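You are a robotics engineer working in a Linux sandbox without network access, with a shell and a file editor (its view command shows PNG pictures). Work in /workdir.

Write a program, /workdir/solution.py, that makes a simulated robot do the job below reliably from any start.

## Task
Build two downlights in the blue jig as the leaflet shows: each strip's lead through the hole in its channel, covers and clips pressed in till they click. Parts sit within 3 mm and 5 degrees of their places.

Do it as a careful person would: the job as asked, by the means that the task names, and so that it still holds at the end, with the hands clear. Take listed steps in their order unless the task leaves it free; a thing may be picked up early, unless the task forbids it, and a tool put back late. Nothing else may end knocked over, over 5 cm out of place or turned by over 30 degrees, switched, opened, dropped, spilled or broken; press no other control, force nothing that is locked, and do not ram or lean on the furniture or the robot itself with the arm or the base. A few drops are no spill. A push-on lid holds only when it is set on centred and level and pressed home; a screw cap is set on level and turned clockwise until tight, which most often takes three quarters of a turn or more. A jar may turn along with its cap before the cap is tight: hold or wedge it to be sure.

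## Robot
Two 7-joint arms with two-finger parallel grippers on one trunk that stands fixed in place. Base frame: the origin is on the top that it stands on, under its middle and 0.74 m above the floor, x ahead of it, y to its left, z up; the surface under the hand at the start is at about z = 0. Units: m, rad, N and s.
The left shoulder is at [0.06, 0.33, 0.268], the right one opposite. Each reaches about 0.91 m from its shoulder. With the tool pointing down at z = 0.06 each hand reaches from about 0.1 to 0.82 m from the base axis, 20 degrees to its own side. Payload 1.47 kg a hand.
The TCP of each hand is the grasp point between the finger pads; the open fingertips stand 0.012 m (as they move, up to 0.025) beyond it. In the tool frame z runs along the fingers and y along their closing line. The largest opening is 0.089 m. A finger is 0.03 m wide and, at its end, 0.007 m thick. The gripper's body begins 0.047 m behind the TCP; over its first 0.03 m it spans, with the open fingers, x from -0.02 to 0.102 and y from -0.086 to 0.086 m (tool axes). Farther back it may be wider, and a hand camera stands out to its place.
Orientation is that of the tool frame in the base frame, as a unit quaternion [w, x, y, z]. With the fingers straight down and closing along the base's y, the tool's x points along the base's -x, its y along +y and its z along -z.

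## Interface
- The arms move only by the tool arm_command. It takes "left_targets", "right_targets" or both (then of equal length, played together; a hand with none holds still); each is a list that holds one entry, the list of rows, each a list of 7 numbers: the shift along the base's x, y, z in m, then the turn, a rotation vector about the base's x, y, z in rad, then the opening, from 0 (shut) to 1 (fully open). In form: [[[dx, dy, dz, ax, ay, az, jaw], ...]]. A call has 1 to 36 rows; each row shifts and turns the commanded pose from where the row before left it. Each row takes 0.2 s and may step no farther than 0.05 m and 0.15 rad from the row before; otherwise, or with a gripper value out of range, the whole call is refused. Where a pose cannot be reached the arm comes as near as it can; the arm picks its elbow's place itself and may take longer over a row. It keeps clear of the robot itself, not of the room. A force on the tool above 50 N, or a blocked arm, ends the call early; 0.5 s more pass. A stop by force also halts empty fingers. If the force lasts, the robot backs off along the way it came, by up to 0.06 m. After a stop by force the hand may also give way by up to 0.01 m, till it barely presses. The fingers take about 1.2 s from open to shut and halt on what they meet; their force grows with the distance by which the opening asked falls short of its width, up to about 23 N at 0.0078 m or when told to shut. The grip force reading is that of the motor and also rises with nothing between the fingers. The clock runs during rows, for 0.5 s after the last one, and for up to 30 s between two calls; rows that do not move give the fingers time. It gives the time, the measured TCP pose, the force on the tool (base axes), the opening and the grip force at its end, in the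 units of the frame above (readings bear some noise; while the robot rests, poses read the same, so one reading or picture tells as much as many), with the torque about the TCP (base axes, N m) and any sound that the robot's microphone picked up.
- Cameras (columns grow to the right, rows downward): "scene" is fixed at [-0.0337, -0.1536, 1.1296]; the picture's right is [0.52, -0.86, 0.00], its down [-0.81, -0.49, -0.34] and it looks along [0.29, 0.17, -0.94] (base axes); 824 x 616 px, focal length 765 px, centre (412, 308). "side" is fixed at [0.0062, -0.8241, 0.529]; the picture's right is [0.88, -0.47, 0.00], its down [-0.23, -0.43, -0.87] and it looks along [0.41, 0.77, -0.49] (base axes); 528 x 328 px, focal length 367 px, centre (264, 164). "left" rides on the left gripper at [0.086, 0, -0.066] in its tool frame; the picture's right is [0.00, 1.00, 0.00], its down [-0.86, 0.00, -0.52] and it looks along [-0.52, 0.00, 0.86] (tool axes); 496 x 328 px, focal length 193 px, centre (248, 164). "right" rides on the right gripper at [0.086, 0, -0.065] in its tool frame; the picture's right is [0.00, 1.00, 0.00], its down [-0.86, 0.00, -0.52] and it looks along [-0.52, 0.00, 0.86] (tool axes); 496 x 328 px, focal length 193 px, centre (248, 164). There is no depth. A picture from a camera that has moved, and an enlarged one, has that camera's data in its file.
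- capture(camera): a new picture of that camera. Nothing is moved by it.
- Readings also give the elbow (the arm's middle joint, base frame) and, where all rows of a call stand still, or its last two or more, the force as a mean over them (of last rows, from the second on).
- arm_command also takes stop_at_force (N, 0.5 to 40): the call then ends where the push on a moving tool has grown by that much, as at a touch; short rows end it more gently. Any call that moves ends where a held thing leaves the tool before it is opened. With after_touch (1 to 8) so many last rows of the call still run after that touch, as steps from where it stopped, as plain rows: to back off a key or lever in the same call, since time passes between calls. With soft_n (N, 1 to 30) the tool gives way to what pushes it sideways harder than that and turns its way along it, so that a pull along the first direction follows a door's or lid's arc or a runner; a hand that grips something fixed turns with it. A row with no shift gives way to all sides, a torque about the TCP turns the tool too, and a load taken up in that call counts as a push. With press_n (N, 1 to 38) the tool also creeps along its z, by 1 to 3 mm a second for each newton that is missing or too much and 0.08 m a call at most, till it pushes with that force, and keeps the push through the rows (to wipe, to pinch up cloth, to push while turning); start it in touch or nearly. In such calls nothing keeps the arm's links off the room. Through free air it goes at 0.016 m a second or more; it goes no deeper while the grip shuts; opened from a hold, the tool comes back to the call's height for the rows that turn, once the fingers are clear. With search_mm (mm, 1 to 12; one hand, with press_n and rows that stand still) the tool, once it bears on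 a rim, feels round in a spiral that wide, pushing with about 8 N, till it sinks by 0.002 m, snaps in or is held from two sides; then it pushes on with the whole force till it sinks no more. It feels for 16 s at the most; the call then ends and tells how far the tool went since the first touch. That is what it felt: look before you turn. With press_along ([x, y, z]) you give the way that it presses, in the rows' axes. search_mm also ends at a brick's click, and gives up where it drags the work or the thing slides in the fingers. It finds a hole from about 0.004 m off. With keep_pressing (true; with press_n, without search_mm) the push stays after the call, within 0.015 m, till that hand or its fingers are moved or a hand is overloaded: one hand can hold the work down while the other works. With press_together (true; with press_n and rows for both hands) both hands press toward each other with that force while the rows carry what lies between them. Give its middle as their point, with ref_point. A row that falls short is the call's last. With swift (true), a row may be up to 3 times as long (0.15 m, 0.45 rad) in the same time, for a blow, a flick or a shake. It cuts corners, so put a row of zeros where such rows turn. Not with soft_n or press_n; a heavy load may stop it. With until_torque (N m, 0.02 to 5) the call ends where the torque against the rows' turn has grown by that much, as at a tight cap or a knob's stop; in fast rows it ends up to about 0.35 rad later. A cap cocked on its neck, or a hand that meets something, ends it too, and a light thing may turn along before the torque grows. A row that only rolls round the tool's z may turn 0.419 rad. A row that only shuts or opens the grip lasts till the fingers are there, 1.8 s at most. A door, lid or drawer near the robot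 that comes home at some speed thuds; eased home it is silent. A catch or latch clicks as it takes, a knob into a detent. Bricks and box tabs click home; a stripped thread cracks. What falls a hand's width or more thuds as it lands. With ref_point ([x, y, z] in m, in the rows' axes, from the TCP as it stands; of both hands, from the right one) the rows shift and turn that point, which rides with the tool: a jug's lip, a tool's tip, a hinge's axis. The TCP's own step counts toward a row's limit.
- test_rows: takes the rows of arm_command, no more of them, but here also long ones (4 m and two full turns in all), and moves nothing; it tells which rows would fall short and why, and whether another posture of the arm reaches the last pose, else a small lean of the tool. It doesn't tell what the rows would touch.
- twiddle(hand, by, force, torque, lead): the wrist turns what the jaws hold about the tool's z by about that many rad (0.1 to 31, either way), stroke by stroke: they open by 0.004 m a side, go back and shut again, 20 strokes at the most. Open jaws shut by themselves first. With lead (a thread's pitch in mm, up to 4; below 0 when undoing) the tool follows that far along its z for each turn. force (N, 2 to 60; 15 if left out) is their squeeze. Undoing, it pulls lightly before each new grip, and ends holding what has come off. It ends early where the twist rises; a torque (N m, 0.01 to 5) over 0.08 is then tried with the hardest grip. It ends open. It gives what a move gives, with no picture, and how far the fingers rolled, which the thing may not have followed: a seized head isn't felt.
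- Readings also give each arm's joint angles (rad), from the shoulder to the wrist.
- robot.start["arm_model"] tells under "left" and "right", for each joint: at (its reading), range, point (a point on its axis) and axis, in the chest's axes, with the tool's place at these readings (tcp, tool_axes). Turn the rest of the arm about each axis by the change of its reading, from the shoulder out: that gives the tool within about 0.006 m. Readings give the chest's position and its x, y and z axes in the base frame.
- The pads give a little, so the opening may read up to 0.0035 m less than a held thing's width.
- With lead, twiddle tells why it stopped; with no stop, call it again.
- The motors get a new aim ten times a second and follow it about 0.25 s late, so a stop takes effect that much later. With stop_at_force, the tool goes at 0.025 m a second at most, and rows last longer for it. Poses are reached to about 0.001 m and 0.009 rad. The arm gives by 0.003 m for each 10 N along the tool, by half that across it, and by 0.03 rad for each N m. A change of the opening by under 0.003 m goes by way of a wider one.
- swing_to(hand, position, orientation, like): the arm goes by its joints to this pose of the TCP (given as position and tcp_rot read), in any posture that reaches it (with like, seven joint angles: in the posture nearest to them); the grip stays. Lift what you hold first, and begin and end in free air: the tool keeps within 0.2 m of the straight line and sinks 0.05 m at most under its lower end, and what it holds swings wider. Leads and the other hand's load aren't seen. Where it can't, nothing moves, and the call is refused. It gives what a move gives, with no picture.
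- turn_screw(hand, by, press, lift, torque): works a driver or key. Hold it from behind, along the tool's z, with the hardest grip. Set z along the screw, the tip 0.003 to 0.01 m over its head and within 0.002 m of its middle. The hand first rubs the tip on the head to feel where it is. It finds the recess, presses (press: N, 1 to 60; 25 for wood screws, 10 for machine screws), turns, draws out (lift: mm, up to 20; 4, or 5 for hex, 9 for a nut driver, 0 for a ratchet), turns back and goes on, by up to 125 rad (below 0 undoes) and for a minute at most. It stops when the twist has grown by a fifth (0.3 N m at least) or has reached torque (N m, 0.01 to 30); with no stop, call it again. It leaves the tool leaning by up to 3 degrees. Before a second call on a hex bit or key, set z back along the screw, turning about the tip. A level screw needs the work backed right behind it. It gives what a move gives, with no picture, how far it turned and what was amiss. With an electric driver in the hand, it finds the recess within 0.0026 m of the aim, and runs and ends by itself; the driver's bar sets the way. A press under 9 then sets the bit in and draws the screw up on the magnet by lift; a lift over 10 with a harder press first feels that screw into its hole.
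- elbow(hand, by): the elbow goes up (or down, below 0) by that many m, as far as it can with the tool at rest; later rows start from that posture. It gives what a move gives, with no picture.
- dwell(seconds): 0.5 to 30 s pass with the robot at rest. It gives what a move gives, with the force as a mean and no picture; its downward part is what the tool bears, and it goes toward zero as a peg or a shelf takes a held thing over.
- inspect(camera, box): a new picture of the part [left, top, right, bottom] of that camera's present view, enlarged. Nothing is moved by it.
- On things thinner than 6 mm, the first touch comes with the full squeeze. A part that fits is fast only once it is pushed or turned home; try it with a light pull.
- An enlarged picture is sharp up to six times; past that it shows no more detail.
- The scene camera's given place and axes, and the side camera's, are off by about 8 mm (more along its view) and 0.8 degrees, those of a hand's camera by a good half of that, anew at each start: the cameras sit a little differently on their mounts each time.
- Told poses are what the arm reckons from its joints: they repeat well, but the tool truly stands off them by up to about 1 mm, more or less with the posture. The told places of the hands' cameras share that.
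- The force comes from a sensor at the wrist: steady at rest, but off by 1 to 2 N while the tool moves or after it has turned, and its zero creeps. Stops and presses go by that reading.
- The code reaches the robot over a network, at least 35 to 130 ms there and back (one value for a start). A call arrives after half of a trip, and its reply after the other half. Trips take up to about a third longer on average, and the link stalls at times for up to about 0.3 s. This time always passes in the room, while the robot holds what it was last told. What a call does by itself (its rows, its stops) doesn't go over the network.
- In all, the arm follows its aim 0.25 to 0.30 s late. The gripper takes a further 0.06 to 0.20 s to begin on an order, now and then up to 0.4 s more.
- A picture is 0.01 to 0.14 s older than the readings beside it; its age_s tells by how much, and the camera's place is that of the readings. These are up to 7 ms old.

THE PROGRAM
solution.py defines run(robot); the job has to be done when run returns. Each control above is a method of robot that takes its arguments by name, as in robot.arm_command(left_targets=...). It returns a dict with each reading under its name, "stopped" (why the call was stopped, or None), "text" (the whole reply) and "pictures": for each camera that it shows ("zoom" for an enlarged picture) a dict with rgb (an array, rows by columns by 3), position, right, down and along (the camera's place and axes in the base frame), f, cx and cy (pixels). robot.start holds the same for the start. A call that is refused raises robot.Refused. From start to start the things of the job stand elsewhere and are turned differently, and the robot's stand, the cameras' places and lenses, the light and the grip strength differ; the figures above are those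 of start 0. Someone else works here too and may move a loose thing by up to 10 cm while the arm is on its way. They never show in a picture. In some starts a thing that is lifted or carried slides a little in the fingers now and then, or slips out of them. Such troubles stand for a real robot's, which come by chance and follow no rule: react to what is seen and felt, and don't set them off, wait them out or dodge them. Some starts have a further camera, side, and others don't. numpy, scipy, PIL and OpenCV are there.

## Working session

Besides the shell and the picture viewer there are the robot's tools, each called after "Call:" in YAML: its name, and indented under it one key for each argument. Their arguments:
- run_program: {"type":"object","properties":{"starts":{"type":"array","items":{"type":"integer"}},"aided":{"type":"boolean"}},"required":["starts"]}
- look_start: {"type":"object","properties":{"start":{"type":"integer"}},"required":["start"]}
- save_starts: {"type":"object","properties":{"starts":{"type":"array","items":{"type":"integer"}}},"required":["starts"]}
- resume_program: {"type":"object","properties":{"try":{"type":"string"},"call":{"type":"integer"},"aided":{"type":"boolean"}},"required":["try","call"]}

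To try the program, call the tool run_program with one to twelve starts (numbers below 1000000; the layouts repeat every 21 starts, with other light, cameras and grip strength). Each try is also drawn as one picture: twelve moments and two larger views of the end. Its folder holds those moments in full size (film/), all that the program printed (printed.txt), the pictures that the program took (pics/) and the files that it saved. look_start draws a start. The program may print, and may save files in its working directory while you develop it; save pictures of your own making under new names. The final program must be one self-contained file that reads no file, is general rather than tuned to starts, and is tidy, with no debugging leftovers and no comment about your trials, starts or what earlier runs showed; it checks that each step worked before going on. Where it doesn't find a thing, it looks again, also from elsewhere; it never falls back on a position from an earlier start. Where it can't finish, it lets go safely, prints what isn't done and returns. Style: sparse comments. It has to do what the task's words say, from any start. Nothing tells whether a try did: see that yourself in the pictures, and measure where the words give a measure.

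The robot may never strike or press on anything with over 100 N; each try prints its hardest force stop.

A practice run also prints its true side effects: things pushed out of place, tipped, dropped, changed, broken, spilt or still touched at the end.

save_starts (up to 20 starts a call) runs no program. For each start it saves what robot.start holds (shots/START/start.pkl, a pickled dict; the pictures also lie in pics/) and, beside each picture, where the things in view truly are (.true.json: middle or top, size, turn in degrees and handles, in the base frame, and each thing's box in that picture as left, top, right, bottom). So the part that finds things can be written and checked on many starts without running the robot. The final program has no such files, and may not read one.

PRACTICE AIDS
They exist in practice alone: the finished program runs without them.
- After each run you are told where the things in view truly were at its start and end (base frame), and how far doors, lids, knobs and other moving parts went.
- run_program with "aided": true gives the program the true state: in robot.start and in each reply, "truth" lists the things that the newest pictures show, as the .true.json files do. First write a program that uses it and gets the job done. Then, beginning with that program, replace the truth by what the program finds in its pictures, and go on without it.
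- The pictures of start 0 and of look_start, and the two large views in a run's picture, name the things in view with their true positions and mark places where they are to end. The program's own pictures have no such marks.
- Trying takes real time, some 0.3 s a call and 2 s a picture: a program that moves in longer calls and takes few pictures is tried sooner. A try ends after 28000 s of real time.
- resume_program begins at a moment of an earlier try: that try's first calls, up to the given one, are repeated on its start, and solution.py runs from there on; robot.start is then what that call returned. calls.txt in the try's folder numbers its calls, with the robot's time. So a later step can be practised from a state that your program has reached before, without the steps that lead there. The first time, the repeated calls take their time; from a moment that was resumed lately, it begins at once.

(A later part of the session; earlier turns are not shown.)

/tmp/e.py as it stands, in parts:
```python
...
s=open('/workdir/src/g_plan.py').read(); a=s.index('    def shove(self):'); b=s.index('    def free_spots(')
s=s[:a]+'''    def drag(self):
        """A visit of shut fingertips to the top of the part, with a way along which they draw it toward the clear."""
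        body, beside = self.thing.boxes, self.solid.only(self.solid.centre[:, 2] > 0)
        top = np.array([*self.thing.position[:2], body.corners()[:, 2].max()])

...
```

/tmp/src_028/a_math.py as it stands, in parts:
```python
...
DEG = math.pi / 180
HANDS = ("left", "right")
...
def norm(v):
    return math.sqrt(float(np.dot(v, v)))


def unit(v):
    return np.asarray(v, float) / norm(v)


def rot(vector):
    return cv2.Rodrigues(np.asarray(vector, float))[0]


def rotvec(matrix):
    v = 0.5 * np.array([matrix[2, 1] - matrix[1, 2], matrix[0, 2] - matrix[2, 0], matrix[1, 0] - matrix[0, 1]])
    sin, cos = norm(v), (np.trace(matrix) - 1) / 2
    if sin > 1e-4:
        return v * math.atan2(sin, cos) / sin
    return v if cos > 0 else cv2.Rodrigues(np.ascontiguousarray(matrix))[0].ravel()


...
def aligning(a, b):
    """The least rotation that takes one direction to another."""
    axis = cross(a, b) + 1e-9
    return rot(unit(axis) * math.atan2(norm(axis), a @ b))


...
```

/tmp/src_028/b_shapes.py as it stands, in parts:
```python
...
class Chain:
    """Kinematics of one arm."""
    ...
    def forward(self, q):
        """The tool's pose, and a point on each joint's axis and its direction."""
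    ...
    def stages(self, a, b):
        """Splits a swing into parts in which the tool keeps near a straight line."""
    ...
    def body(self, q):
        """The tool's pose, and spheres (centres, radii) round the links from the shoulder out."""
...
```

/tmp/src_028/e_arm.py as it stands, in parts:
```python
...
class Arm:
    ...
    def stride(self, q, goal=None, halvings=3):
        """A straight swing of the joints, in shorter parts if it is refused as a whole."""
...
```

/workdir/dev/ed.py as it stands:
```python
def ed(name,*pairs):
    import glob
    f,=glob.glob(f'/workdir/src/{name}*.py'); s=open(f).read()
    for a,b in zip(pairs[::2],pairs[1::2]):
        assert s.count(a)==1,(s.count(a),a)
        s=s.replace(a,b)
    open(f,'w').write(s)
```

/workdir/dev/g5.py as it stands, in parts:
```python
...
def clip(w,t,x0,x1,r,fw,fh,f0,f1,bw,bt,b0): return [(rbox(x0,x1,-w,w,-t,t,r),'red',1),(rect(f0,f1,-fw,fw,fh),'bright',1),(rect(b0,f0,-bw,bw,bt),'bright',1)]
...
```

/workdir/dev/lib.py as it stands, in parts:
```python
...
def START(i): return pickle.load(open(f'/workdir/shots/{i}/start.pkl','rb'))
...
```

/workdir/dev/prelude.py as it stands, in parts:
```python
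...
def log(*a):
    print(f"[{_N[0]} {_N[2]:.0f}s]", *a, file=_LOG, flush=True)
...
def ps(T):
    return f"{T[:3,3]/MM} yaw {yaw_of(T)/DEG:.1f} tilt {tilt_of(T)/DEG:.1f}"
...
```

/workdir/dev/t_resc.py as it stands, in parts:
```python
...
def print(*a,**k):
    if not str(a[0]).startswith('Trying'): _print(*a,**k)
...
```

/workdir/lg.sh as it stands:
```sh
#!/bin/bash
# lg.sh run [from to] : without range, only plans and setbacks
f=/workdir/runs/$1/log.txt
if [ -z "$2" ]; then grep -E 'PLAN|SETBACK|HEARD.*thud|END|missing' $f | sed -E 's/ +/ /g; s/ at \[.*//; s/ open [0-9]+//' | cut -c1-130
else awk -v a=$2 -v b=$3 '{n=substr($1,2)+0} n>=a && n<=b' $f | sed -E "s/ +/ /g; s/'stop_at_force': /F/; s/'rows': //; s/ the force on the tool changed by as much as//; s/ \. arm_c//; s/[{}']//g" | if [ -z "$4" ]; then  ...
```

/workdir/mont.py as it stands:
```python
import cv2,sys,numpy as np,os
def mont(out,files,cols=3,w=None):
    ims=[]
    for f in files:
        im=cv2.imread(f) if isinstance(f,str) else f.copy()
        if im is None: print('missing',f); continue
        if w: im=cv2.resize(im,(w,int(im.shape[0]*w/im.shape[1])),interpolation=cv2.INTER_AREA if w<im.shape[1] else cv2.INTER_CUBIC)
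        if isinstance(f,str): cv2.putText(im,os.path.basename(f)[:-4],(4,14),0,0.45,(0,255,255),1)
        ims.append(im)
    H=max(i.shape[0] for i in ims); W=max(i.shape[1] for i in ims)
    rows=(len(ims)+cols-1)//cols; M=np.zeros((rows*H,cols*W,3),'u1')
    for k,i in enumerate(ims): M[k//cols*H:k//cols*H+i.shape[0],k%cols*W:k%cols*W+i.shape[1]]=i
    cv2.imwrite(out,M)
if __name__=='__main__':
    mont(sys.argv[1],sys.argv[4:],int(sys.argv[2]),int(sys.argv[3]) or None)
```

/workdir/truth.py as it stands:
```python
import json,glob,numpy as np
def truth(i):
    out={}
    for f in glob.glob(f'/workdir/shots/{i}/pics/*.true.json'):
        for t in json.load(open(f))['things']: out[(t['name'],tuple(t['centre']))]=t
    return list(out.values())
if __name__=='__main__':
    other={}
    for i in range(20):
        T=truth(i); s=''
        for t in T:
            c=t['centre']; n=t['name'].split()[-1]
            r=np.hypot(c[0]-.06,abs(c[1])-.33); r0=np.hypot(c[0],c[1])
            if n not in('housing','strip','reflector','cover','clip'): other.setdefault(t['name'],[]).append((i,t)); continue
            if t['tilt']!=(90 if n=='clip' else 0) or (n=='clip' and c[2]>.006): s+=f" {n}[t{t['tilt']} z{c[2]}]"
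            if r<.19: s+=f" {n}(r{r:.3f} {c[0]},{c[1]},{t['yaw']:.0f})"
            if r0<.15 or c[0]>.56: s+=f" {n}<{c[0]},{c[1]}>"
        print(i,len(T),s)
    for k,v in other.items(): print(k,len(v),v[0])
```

```bash
cd /workdir && cat > /tmp/a.py <<'E'
exec(open('/workdir/dev/lib.py').read())
import re
ch=Chain(START(0),'left')
print(re.search(r' jig \[(.*?)\]',open('runs/028_start166/log.txt').read())[1])
a=np.array([0.94,-0.06,-0.00,2.31,-0.02,1.33,-0.18]); b=np.array([0.37,-0.13,-0.02,2.57,0.79,1.26,-2.47]); s=np.array([0.58,-0.55,0.21,2.83,0.48,0.84,-1.46])
for n,q in [('a',a),('b',b),('stop',s)]+[(f'{t:.1f}',a+t*(b-a)) for t in np.arange(.1,1,.1)]+[(f's{t:.1f}',a+t*(s-a)) for t in np.arange(.2,1,.2)]:
    T,c,r=ch.body(q); i=np.argmax(c[:,1]+r)
    print(n,ps(T),'max y',round((c[:,1]+r).max(),3),i,c[i].round(3))
E
python3 /tmp/a.py; grep -n -E "^\[77[0-9]" runs/028_start166/log.txt | cut -c1-250; ls runs/028_start166/d | grep ck | tr '\n' ' '; sed -n 1,200p dev/prelude.py
```

```text
 330.8 -129.5    0. 
a [248.7  79.1 153.2] yaw -65.6 tilt 154.9 max y 0.407 8 [0.145 0.349 0.564]
b [267.5  94.  145.1] yaw -134.3 tilt 131.6 max y 0.459 8 [0.101 0.401 0.565]
stop [238.8  94.7 138.6] yaw -108.7 tilt 165.6 max y 0.497 8 [0.017 0.439 0.553]
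0.1 [244.3  85.4 148.2] yaw -75.0 tilt 154.0 max y 0.414 8 [0.143 0.356 0.564]
0.2 [240.7  89.9 144.4] yaw -83.1 tilt 152.6 max y 0.42 8 [0.14  0.362 0.564]
0.3 [238.2  92.7 141.6] yaw -89.6 tilt 150.7 max y 0.426 8 [0.136 0.368 0.564]
0.4 [237.   94.2 139.8] yaw -94.7 tilt 148.4 max y 0.432 8 [0.132 0.374 0.564]
0.5 [237.4  94.7 139. ] yaw -99.0 tilt 145.9 max y 0.438 8 [0.128 0.38  0.565]
0.6 [239.6  94.4 139. ] yaw -103.0 tilt 143.1 max y 0.443 8 [0.123 0.385 0.565]
0.7 [243.6  93.8 139.7] yaw -107.6 tilt 140.3 max y 0.447 8 [0.118 0.389 0.565]
0.8 [249.7  93.3 141. ] yaw -113.8 tilt 137.4 max y 0.452 8 [0.113 0.394 0.565]
0.9 [257.6  93.2 142.8] yaw -122.5 tilt 134.5 max y 0.456 8 [0.107 0.398 0.565]
s0.2 [236.6  77.3 151.4] yaw -76.5 tilt 159.8 max y 0.431 8 [0.125 0.373 0.566]
s0.4 [229.3  76.7 149.7] yaw -85.1 tilt 163.6 max y 0.453 8 [0.102 0.395 0.566]
s0.6 [227.2  78.5 147.2] yaw -92.8 tilt 166.0 max y 0.471 8 [0.076 0.413 0.564]
s0.8 [230.4  84.1 143.6] yaw -100.5 tilt 166.6 max y 0.486 8 [0.047 0.428 0.56 ]
575:[770 1074s]   . arm_c l {'rows': '7 [-0.2 -0.7 94.7] jaw 0.0'} [181.3 -82.2 144.3] F [-0.1  0.   0.3] w 20.0  q=1.54,0.21,0.12,2.16,-0.83,1.29,2.41
576:[771 1074s] load #148 clip bel 0.99 sup 0.96 n 123 tool d=[-0.1 -0.1  0. ] r=[ 0.  0. -0.] 
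577:[772 1075s]   . swing l  [182.2 -12.1 275.3] F [0.2 0.1 0. ] w 20.0  q=1.53,-0.21,0.16,2.27,-0.72,1.50,2.18
578:[773 1076s]   . swing l  [251.6 -82.  274.5] F [-0.2  0.3 -0.2] w 20.0  q=1.43,0.01,0.09,2.05,-0.82,1.41,2.09
579:[773 1076s]   REFUSED swing_to it found no way there; nothing moved to q=0.37,-0.13,-0.02,2.57,0.79,1.26,-2.47
580:[773 1076s]   REFUSED swing_to it found no way there; nothing moved to q=0.90,-0.06,0.04,2.31,-0.02,1.33,-0.19
581:[774 1079s]   . swing l  [269.   19.7 197.7] F [0.1 0.1 0. ] w 20.0  q=1.29,-0.03,-0.07,2.18,-0.42,1.37,0.96
582:[775 1081s]   . swing l  [248.9  79.2 153.8] F [ 0.5 -0.2  0.4] w 20.0  q=0.94,-0.06,-0.00,2.31,-0.02,1.33,-0.18
583:[776 1084s]   . swing l  [237.9  93.9 137.7] F [0.1 0.1 0.5] w 20.0 STOP ft hand the arm was blocked; the commanded pose is n q=0.58,-0.55,0.21,2.83,0.48,0.84,-1.46
584:[776 1084s] HEARD ['the left forearm leant on something, up to 61 N', 'hardest press of base, trunk or arm so far: 57 N'] None
585:[776 1084s] SETBACK stopped (left hand): the arm was blocked; the commanded pose is now the measured one
586:[777 1086s] HEARD ['hardest press of base, trunk or arm so far: 57 N'] None
587:[778 1093s]   . swing l  [252.7  84.4 146. ] F [0.5 0.5 0.8] w 20.0  q=0.56,0.15,0.02,2.20,0.42,1.54,-2.74
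588:[778 1093s] HEARD ['hardest press of base, trunk or arm so far: 57 N'] None
589:[779 1094s] HEARD ['hardest press of base, trunk or arm so far: 57 N'] None
ck128.pkl ck156.pkl ck178.pkl ck195.pkl ck283.pkl ck288.pkl ck437.pkl ck465.pkl ck488.pkl ck511.pkl ck534.pkl ck561.pkl ck584.pkl ck607.pkl ck631.pkl ck655.pkl ck679.pkl ck702.pkl ck726.pkl ck753.pkl ck776.pkl ck842.pkl ck865.pkl ck890.pkl ck914.pkl ck952.pkl 
# ================= dev only
import os, pickle, time, traceback, io
np.set_printoptions(precision=1, suppress=True, linewidth=200, legacy="1.25")
_LOG = None
_N = [0, 0, 0.0, 0]
MAX_SETBACKS = 18
_SH = {s.name: s for s in (JIG, RACK, HOLDER, LEAFLET, *PARTS)}
def log(*a):
    print(f"[{_N[0]} {_N[2]:.0f}s]", *a, file=_LOG, flush=True)
def qs(q):
    return "q=" + ",".join(f"{v:.2f}" for v in q)
def ps(T):
    return f"{T[:3,3]/MM} yaw {yaw_of(T)/DEG:.1f} tilt {tilt_of(T)/DEG:.1f}"
def ds(A, B):
    return f"d={(A-B)[:3,3]/MM} r={rotvec(A[:3,:3]@B[:3,:3].T)/DEG}"
class _P(pickle.Pickler):
    def persistent_id(s, o):
        if isinstance(o, Logged): return "robot"
        if isinstance(o, Shape) and (o in _SH.values() or o in ANYHOW.values()): return o.name if _SH[o.name] is o else "any " + o.name
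        if isinstance(o, type) and globals().get(o.__name__) is o: return "class " + o.__name__
def _dump(o, f):
    with open(f, "wb") as h: _P(h).dump(o)
def _load(f, robot=None):
    u = pickle.Unpickler(open(f, "rb"))
    u.persistent_load = lambda k: robot if k == "robot" else globals()[k[6:]] if k.startswith("class ") else ANYHOW[_SH[k[4:]]] if k.startswith("any ") else _SH[k]
    return u.load()
_CELL = [None]
def DEBUG(tag, *a):
    if tag in ("take", "load", "base", "placed", "seen"):
        thing, fit, picture = a[:3]
        _N[1] += 1
        extra = ""
        if tag == "load":
            R = a[3][:3, :3]
            extra = f"tool d={(fit.T-thing.T)[:3,3]@R/MM} r={rotvec(fit.T[:3,:3]@thing.T[:3,:3].T)@R/DEG}"
        log(f"{tag} #{_N[1]} {thing.shape.name} bel {fit.belief:.2f} sup {fit.support:.2f} n {fit.count}", extra or ds(fit.T, thing.T), "" if extra else ps(fit.T))
        _dump(dict(tag=tag, shape=thing.shape, guess=thing.T, T=fit.T, picture=picture, rest=a[3:], things=[t for t in _CELL[0].things if t is not thing]), f"d/{_N[1]}.pkl")
    elif tag == "plan":
        t, v = a
        log("PLAN", t.shape.name, ps(t.T), v.arm.name, f"cost {v.cost:.1f} width {v.grasp.width/MM:.0f} open {v.opening/MM:.0f} tooltilt {180-tilt_of(v.goal)/DEG:.0f} at {v.grasp.tool[:3,3]/MM}")
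    elif tag == "explored":
        c = a[0]
        log("bench", c.low / MM, c.high / MM, [x.correction[:3, 3] / MM for x in c.arms], "missing", [s.name for s in c.missing()])
        for t in c.things: log("   ", t.shape.name, ps(t.T))
    elif tag == "checkpoint":
        _CELL[0] = a[0].cell
        _dump((a[0], a[0].cell.robot.start), f"d/ck{_N[0]}.pkl")
    elif tag == "update":
        _N[1] += 1
        log(f"update #{_N[1]}", len(a[1]), "pictures")
        _dump(dict(things=a[0].things, low=a[0].low, high=a[0].high, pictures=a[1], stale=a[2]), f"d/{_N[1]}.pkl")
    elif tag == "strays":
        for score, t in a[0][:1]: log(f"stray {t.shape.name} score {score:.2f} bel {t.belief:.2f}", ps(t.T))
    elif tag in _SH:
        pass
    else:
        log(tag, *a)
        if tag == "SETBACK":
            _N[3] += 1
            if _N[3] >= MAX_SETBACKS: raise RuntimeError("enough setbacks")
class Logged:
    def __init__(s, r): s.r, s.start, s.Refused = r, r.start, r.Refused
    def __getattr__(s, name):
        def f(**k):
            try: r = getattr(s.r, name)(**k)
            except s.Refused as e:
                log("  REFUSED", name, str(e)[:100], "to", qs(k.get("like", []))); _N[0] += REFUSED_COUNTS; raise
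            _N[0] += 1
            _N[2] = r.get("time_s", _N[2])
            h = k.get("hand") or ("left" if "left_targets" in k else "right" if "right_targets" in k else None)
            heard = [l for l in r["text"].split("\n") if name != "inspect" and not l.startswith(("left", "right", "time_s", "chest", "stopped", "head", "stops so"))]
            if h:
                o = {a: b for a, b in k.items() if a not in ("hand", "left_targets", "right_targets", "like", "orientation", "position")}
                R = np.zeros((1, 7))
                if name == "arm_command":
                    R = np.array(k[h + "_targets"][0]); o["rows"] = f"{len(R)} {R.sum(0)[:3]/MM} jaw {R[-1,6]*88.9:.1f}"
                log("  .", name[:5], h[0], o or "", np.array(r[h + "_position"]) / MM, "F", np.array(r[h + "_wrist_force"]), f"w {r[h+'_gripper_width']/MM:.1f}", ("STOP " + r["stopped"][11:18] + r["stopped"].split(":")[-1][:45]) if r["stopped"] else "", qs(r[h + "_joint angles"]) if name == "swing_to" or abs(R.sum(0)[:3]).max() > 0.04 else "")
            if heard: log("HEARD", heard, r.get("heard"))
            return r
        return f
REFUSED_COUNTS = 0
_run = run
def run(robot):
    global _LOG, Cell, Fitter
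    _LOG = open("log.txt", "w"); os.makedirs("d", exist_ok=True)
    robot = Logged(robot); t0 = time.time()
    try:
        if RESUME:
            now = robot.start
            fitter, robot.start = _load(RESUME, robot)
            _N[0] = int(RESUME.split("ck")[-1][:-4])
            fresh = Fitter(Cell(robot))
            for old, new in [(fitter, fresh), (fitter.cell, fresh.cell), *zip(fitter.cell.arms, fresh.cell.arms)]:
                for k, v in vars(new).items(): vars(old).setdefault(k, v)
            _CELL[0] = fitter.cell
            Cell.explore = lambda s: None
            if EXPERIMENT: return EXPERIMENT(fitter)
            _C, _F = Cell, Fitter
            def Cell(r):
                global Cell
                Cell = _C; return fitter.cell
            def Fitter(c):
                global Fitter
                Fitter = _F; return fitter
        _run(robot)
    except Exception:
        log(traceback.format_exc()); print(traceback.format_exc()[-90:])
    finally:
        log("END real", round(time.time() - t0), "cpu", round(time.process_time()))
EXPERIMENT = None
```

```bash
cd /workdir && cat > /tmp/a.py <<'E'
exec(open('/workdir/dev/lib.py').read())
ch=Chain(START(0),'left')
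a=np.array([0.94,-0.06,-0.00,2.31,-0.02,1.33,-0.18]); b=np.array([0.37,-0.13,-0.02,2.57,0.79,1.26,-2.47]); s=np.array([0.58,-0.55,0.21,2.83,0.48,0.84,-1.46])
up=lambda q: ch.forward(q)[0][2,:3]
ang=lambda u,v: round(math.degrees(math.acos(np.clip(unit(u)@unit(v),-1,1))),1)
print('a',up(a),'b',up(b),'between',ang(up(a),up(b)))
for n,q in [('stop',s)]+[(f'{t:.2f}',a+t*(b-a)) for t in (.2,.4,.5,.56,.6,.8)]:
    u=up(q); print(n,u,'to a',ang(u,up(a)),'to b',ang(u,up(b)),'off arc',min(ang(u,up(a)+t*(up(b)-up(a))) for t in np.linspace(0,1,101)))
E
python3 /tmp/a.py
```

```text
a [-0.4205  0.0608 -0.9053] b [ 0.7474  0.006  -0.6643] between 73.3
stop [ 0.246   0.0386 -0.9685] to a 39.1 to b 34.2 off arc 0.1
0.20 [-0.2961  0.3528 -0.8876] to a 18.3 to b 68.3 off arc 17.3
0.40 [-0.0233  0.5237 -0.8516] to a 35.7 to b 56.5 off arc 28.6
0.50 [ 0.1416  0.5431 -0.8276] to a 43.7 to b 48.8 off arc 30.4
0.56 [ 0.242   0.5318 -0.8115] to a 48.3 to b 43.7 off arc 29.9
0.60 [ 0.3078  0.5148 -0.8002] to a 51.2 to b 40.1 off arc 29.0
0.80 [ 0.5932  0.3251 -0.7365] to a 64.1 to b 20.8 off arc 18.0
```

```bash
cd /workdir
cat dev/ed.py; cat > /tmp/a.py <<'E'
exec(open('/workdir/dev/lib.py').read())
import re
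ch={h[0]:Chain(START(0),h) for h in HANDS}
def dev(c,a,b):
    sh=np.linspace(0,1,7)[:,None]
    ups=np.array([c.forward(q)[0][2,:3] for q in a+sh*(b-a)])
    arc=rotvec(aligning(ups[0],ups[-1]))
    return max(norm(rot(arc*s[0])@ups[0]-u) for s,u in zip(sh,ups))
def n(c,a,b,t): return 1 if dev(c,a,b)<t else n(c,a,(a+b)/2,t)+n(c,(a+b)/2,b,t)
D=[];R=[]
for r in sorted(glob.glob('/workdir/runs/028_*')):
    last={};jaw={}
    for l in open(r+'/log.txt'):
        m=re.search(r"arm_c (\w) .*jaw ([\d.]+)",l)
        if m: jaw[m[1]]=(float(m[2]),float(re.search(r' w (-?[\d.]+)',l)[1]))
        m=re.search(r'(arm_c|swing) (\w) .*q=(\S+)',l)
        if 'REFUSED' in l:
            q=np.array(l.split('q=')[1].split(','),float); R.append((r[-3:],l.split(']')[0],h,round(dev(ch[h],last[h],q)/DEG),jaw.get(h))); continue
        if not m: continue
        h=m[2];q=np.array(m[3].split(','),float); a=last.get(h,q); last[h]=q
        if m[1]=='swing' and h in jaw and jaw[h][1]-jaw[h][0]>2: D.append((dev(ch[h],a,q)/DEG,n(ch[h],a,q,.04),n(ch[h],a,q,.06)))
D=np.array(D); print(len(D),np.percentile(D[:,0],[25,50,75,90,95,99,100]),D[:,1:].sum(0)); print(R[:30])
E
python3 /tmp/a.py
```

```text
def ed(name,*pairs):
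    import glob
    f,=glob.glob(f'/workdir/src/{name}*.py'); s=open(f).read()
    for a,b in zip(pairs[::2],pairs[1::2]):
        assert s.count(a)==1,(s.count(a),a)
        s=s.replace(a,b)
    open(f,'w').write(s)
393 [ 0.1637  0.6538  8.6908 26.5267 43.1902 46.9105 49.2644] [824. 684.]
[('146', '[675 1015s', 'l', 82, (0.0, 20.0)), ('146', '[675 1015s', 'l', 42, (0.0, 20.0)), ('146', '[809 1307s', 'l', 45, (0.0, 20.0)), ('147', '[286 350s', 'r', 66, (0.0, 20.5)), ('148', '[1003 1294s', 'r', 49, (0.0, 20.1)), ('150', '[679 1034s', 'l', 73, (0.0, 20.0)), ('150', '[679 1034s', 'l', 40, (0.0, 20.0)), ('150', '[741 1173s', 'l', 4, (32.0, 32.4)), ('151', '[65 46s', 'r', 20, None), ('151', '[66 50s', 'r', 7, None), ('151', '[67 51s', 'r', 2, None), ('151', '[68 52s', 'r', 1, None), ('151', '[69 53s', 'r', 1, None), ('151', '[70 55s', 'r', 0, None), ('151', '[71 56s', 'r', 0, None), ('151', '[72 57s', 'r', 0, None), ('151', '[73 58s', 'r', 0, None), ('151', '[74 59s', 'r', 0, None), ('151', '[75 60s', 'r', 0, None), ('151', '[76 61s', 'r', 0, None), ('153', '[721 1073s', 'l', 12, (32.0, 31.9)), ('153', '[722 1077s', 'r', 19, (0.0, 19.9)), ('155', '[860 1296s', 'l', 34, (0.0, 20.1)), ('156', '[672 955s', 'r', 52, (0.0, 20.0)), ('156', '[673 959s', 'r', 25, (0.0, 20.0)), ('158', '[14 16s', 'l', 0, (88.9, 88.7)), ('158', '[15 17s', 'l', 0, (88.9, 88.7)), ('158', '[16 18s', 'l', 0, (88.9, 88.7)), ('158', '[17 19s', 'l', 0, (88.9, 88.7)), ('158', '[18 20s', 'l', 0, (88.9, 88.7))]
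```

```bash
cd /workdir && sed -n 18,104p src/a_math.py; grep -n "stages" src/* dev/fake.py
```

```text
# ---------------------------------------------------------------- poses

def norm(v):
    return math.sqrt(float(np.dot(v, v)))


def unit(v):
    return np.asarray(v, float) / norm(v)


def rot(vector):
    return cv2.Rodrigues(np.asarray(vector, float))[0]


def rotvec(matrix):
    v = 0.5 * np.array([matrix[2, 1] - matrix[1, 2], matrix[0, 2] - matrix[2, 0], matrix[1, 0] - matrix[0, 1]])
    sin, cos = norm(v), (np.trace(matrix) - 1) / 2
    if sin > 1e-4:
        return v * math.atan2(sin, cos) / sin
    return v if cos > 0 else cv2.Rodrigues(np.ascontiguousarray(matrix))[0].ravel()


def pose(position=(0, 0, 0), rotation=None):
    T = np.eye(4)
    T[:3, 3] = position
    if rotation is not None:
        T[:3, :3] = rotation
    return T


def turn(axis, angle):
    return pose(rotation=rot(axis * angle))


def aligning(a, b):
    """The least rotation that takes one direction to another."""
    axis = cross(a, b) + 1e-9
    return rot(unit(axis) * math.atan2(norm(axis), a @ b))


def flat(x, y, z, yaw):
    return pose((x, y, z), rot(EZ * yaw))


def inv(T):
    return pose(-T[:3, :3].T @ T[:3, 3], T[:3, :3].T)


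def apply(T, points):
    return np.asarray(points) @ T[:3, :3].T + T[:3, 3]


def raised(T, height):
    return pose(EZ * height) @ T


def yaw_of(T):
    return math.atan2(T[1, 0], T[0, 0])


def tilt_of(T):
    return math.acos(np.clip(T[2, 2], -1, 1))


def apart(A, B):
    return norm(A[:3, 3] - B[:3, 3]), norm(rotvec(A[:3, :3] @ B[:3, :3].T))


def from_quaternion(q):
    v = np.array(q[1:], float)
    return rot(v / max(norm(v), 1e-12) * 2 * math.atan2(norm(v), q[0]))


def to_quaternion(matrix):
    v = rotvec(matrix)
    angle = max(norm(v), 1e-12)
    return [math.cos(angle / 2), *(v / angle * math.sin(angle / 2)).tolist()]


def cross(a, b):
    return a[..., [1, 2, 0]] * b[..., [2, 0, 1]] - a[..., [2, 0, 1]] * b[..., [1, 2, 0]]


HALF_TURN = turn(EZ, math.pi)
TWINS = pose(), HALF_TURN
FINGERS_DOWN = turn(EY, math.pi)
src/b_shapes.py:349:    def stages(self, a, b):
src/b_shapes.py:356:        return self.stages(a, (a + b) / 2) + self.stages((a + b) / 2, b)
src/e_arm.py:187:                for posture in [stage for a, b in zip([self.q] + route, route) for stage in self.chain.stages(a, b)]:
```

```bash
cd /workdir && cat > /tmp/e.py <<'E'
import sys; sys.path.insert(0,'/workdir/dev')
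from ed import ed
ed('b_','''    def stages(self, a, b):
        """Splits a swing into parts in which the tool keeps near a straight line."""
        shares = np.linspace(0, 1, 7)[:, None]
        path = np.array([self.forward(q)[0][:3, 3] for q in a + shares * (b - a)])
        stray = np.linalg.norm(path - path[0] - shares * (path[-1] - path[0]), axis=1).max()
        if stray < 0.14 and path[:, 2].min() > path[[0, -1], 2].min() - 0.03:
            return [b]
        return self.stages(a, (a + b) / 2) + self.stages((a + b) / 2, b)
''','''    def stages(self, a, b, loaded):
        """Splits a swing so finely that the robot keeps to it: it goes nearly straight and tips a load evenly."""
        shares = np.linspace(0, 1, 7)[:, None]
        poses = np.array([self.forward(q)[0] for q in a + shares * (b - a)])
        path, upward = poses[:, :3, 3], poses[:, 2, :3]
        stray = np.linalg.norm(path - path[0] - shares * (path[-1] - path[0]), axis=1).max()
        tipping = rotvec(aligning(upward[0], upward[-1]))
        sway = max(norm(rot(share * tipping) @ upward[0] - up) for share, up in zip(shares, upward)) if loaded else 0
        if stray < 0.14 and sway < 0.04 and path[:, 2].min() > path[[0, -1], 2].min() - 0.03:
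            return [b]
        return self.stages(a, (a + b) / 2, loaded) + self.stages((a + b) / 2, b, loaded)
''')
ed('e_','''                for posture in [stage for a, b in zip([self.q] + route, route) for stage in self.chain.stages(a, b)]:
                    self.stride(posture, goal if posture is q else None)
''','''                for a, b in zip([self.q] + route, route):
                    for posture in self.chain.stages(a, b, self.load is not None):
                        self.stride(posture, goal if posture is q else None)
''')
E
python3 /tmp/e.py; ./lg.sh 028_start151 62 80 q | head -40;  ./lg.sh 028_start158 10 28 q | head -30
```

```text
[65 46s] REFUSED swing_to it found no way there; nothing moved to q=0.83,-1.10,0.03,2.70,-0.40,1.90,2.24
[66 50s] . swing r [ 304.5 -274.5 251. ] w 88.9 q=0.34,-0.93,0.03,2.72,-0.15,1.25,1.05
[66 50s] REFUSED swing_to it found no way there; nothing moved to q=0.83,-1.10,0.03,2.70,-0.40,1.90,2.24
[67 51s] . swing r [ 240.7 -288.6 258. ] w 88.9 q=0.58,-1.02,0.03,2.71,-0.27,1.57,1.64
[67 51s] REFUSED swing_to it found no way there; nothing moved to q=0.83,-1.10,0.03,2.70,-0.40,1.90,2.24
[68 52s] . swing r [ 215.7 -305.6 266.9] w 88.9 q=0.64,-1.07,0.07,2.71,-0.31,1.72,1.89
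[68 52s] REFUSED swing_to it found no way there; nothing moved to q=0.83,-1.10,0.03,2.70,-0.40,1.90,2.24
[69 53s] . swing r [ 216. -305.1 316.7] w 88.9 q=0.57,-1.03,0.10,2.56,-0.30,1.81,1.81
[69 53s] REFUSED swing_to it found no way there; nothing moved to q=0.83,-1.10,0.03,2.70,-0.40,1.90,2.24
[70 55s] . swing r [ 204. -316.1 297.5] w 88.9 q=0.63,-1.08,0.10,2.63,-0.33,1.83,1.98
[70 55s] REFUSED swing_to it found no way there; nothing moved to q=0.83,-1.10,0.03,2.70,-0.40,1.90,2.24
[71 56s] . swing r [ 199. -321.8 288.4] w 88.9 q=0.66,-1.10,0.11,2.67,-0.34,1.85,2.06
[71 56s] REFUSED swing_to it found no way there; nothing moved to q=0.83,-1.10,0.03,2.70,-0.40,1.90,2.24
[72 57s] . swing r [ 196.8 -325. 284.4] w 88.9 q=0.67,-1.11,0.10,2.69,-0.35,1.85,2.09
[72 57s] REFUSED swing_to it found no way there; nothing moved to q=0.83,-1.10,0.03,2.70,-0.40,1.90,2.24
[73 58s] . swing r [ 196.5 -325.1 334.9] w 88.9 q=0.59,-1.07,0.14,2.53,-0.35,1.93,2.00
[73 58s] REFUSED swing_to it found no way there; nothing moved to q=0.83,-1.10,0.03,2.70,-0.40,1.90,2.24
[74 59s] . swing r [ 196.7 -327.2 307.2] w 88.9 q=0.64,-1.09,0.12,2.62,-0.35,1.89,2.06
[74 59s] REFUSED swing_to it found no way there; nothing moved to q=0.83,-1.10,0.03,2.70,-0.40,1.90,2.24
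[75 60s] . swing r [ 196.4 -328. 293.5] w 88.9 q=0.66,-1.10,0.11,2.67,-0.35,1.87,2.10
[75 60s] REFUSED swing_to it found no way there; nothing moved to q=0.83,-1.10,0.03,2.70,-0.40,1.90,2.24
[76 61s] . swing r [ 196.3 -328.4 286.3] w 88.9 q=0.66,-1.11,0.11,2.69,-0.35,1.86,2.10
[76 61s] REFUSED swing_to it found no way there; nothing moved to q=0.83,-1.10,0.03,2.70,-0.40,1.90,2.24
[77 66s] . swing r [ 219.1 -412.2 282.5] w 88.9 q=-1.03,-0.90,-0.02,2.61,0.38,1.75,-1.93
[13 14s] . swing l [166.5 -30.5 329.1] w 88.7 q=1.40,-0.64,0.08,2.47,-0.44,1.01,1.09
[14 16s] . swing l [161.2 262.7 329.7] w 88.7 q=2.61,-1.56,0.04,2.62,-0.53,2.40,2.01
[14 16s] REFUSED swing_to it found no way there; nothing moved to q=2.64,-1.71,0.03,2.79,-0.51,2.40,2.06
[15 17s] . swing l [162.2 262.7 304.8] w 88.7 q=2.57,-1.64,0.04,2.71,-0.53,2.38,1.98
[15 17s] REFUSED swing_to it found no way there; nothing moved to q=2.64,-1.71,0.03,2.79,-0.51,2.40,2.06
[16 18s] . swing l [162.2 262.7 291.8] w 88.7 q=2.57,-1.68,0.04,2.76,-0.52,2.37,1.98
[16 18s] REFUSED swing_to it found no way there; nothing moved to q=2.64,-1.71,0.03,2.79,-0.51,2.40,2.06
[17 19s] . swing l [162.3 262.8 285.5] w 88.7 q=2.57,-1.70,0.04,2.78,-0.52,2.37,1.98
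[17 19s] REFUSED swing_to it found no way there; nothing moved to q=2.64,-1.71,0.03,2.79,-0.51,2.40,2.06
[18 20s] . swing l [161.9 262.5 335.9] F [ 0. -0.3 -1. ] w 88.7 q=2.62,-1.54,0.03,2.60,-0.53,2.42,2.02
[18 20s] REFUSED swing_to it found no way there; nothing moved to q=2.64,-1.71,0.03,2.79,-0.51,2.40,2.06
[19 21s] . swing l [162.9 263.1 307.5] w 88.7 q=2.58,-1.63,0.04,2.70,-0.53,2.38,1.99
[19 21s] REFUSED swing_to it found no way there; nothing moved to q=2.64,-1.71,0.03,2.79,-0.51,2.40,2.06
[20 22s] . swing l [162.7 262.8 292.9] w 88.7 q=2.57,-1.67,0.04,2.75,-0.52,2.38,1.98
[20 22s] REFUSED swing_to it found no way there; nothing moved to q=2.64,-1.71,0.03,2.79,-0.51,2.40,2.06
[21 23s] . swing l [162.3 262.8 286.7] w 88.7 q=2.57,-1.69,0.04,2.77,-0.52,2.37,1.98
[21 23s] REFUSED swing_to it found no way there; nothing moved to q=2.64,-1.71,0.03,2.79,-0.51,2.40,2.06
[22 24s] . swing l [162.3 262.9 337.4] w 88.7 q=2.62,-1.54,0.03,2.60,-0.53,2.42,2.02
[22 24s] REFUSED swing_to it found no way there; nothing moved to q=2.64,-1.71,0.03,2.79,-0.51,2.40,2.06
[23 25s] . swing l [162.8 263.1 309. ] w 88.7 q=2.58,-1.62,0.04,2.70,-0.53,2.39,1.99
[23 25s] REFUSED swing_to it found no way there; nothing moved to q=2.64,-1.71,0.03,2.79,-0.51,2.40,2.06
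[24 26s] . swing l [161.9 262.5 294.2] w 88.7 q=2.57,-1.67,0.04,2.75,-0.52,2.38,1.99
[24 26s] REFUSED swing_to it found no way there; nothing moved to q=2.64,-1.71,0.03,2.79,-0.51,2.40,2.06
[25 27s] . swing l [161.6 262.1 286.9] w 88.7 q=2.57,-1.69,0.04,2.77,-0.52,2.37,1.99
[25 27s] REFUSED swing_to it found no way there; nothing moved to q=2.64,-1.71,0.03,2.79,-0.51,2.40,2.06
[26 29s] . swing l [ 91.7 262.1 418. ] F [-0.3 0.2 -1.1] w 88.7 q=2.34,-1.19,0.16,2.30,-0.41,2.29,1.90
[27 31s] . swing l [176.5 -16.2 448.2] w 88.7 q=1.15,-0.54,0.11,1.98,-0.03,1.42,1.53
[28 33s] . swing l [169.4 228.1 279.1] w 88.7 q=0.68,-1.31,0.51,2.74,-0.06,1.65,1.52
```

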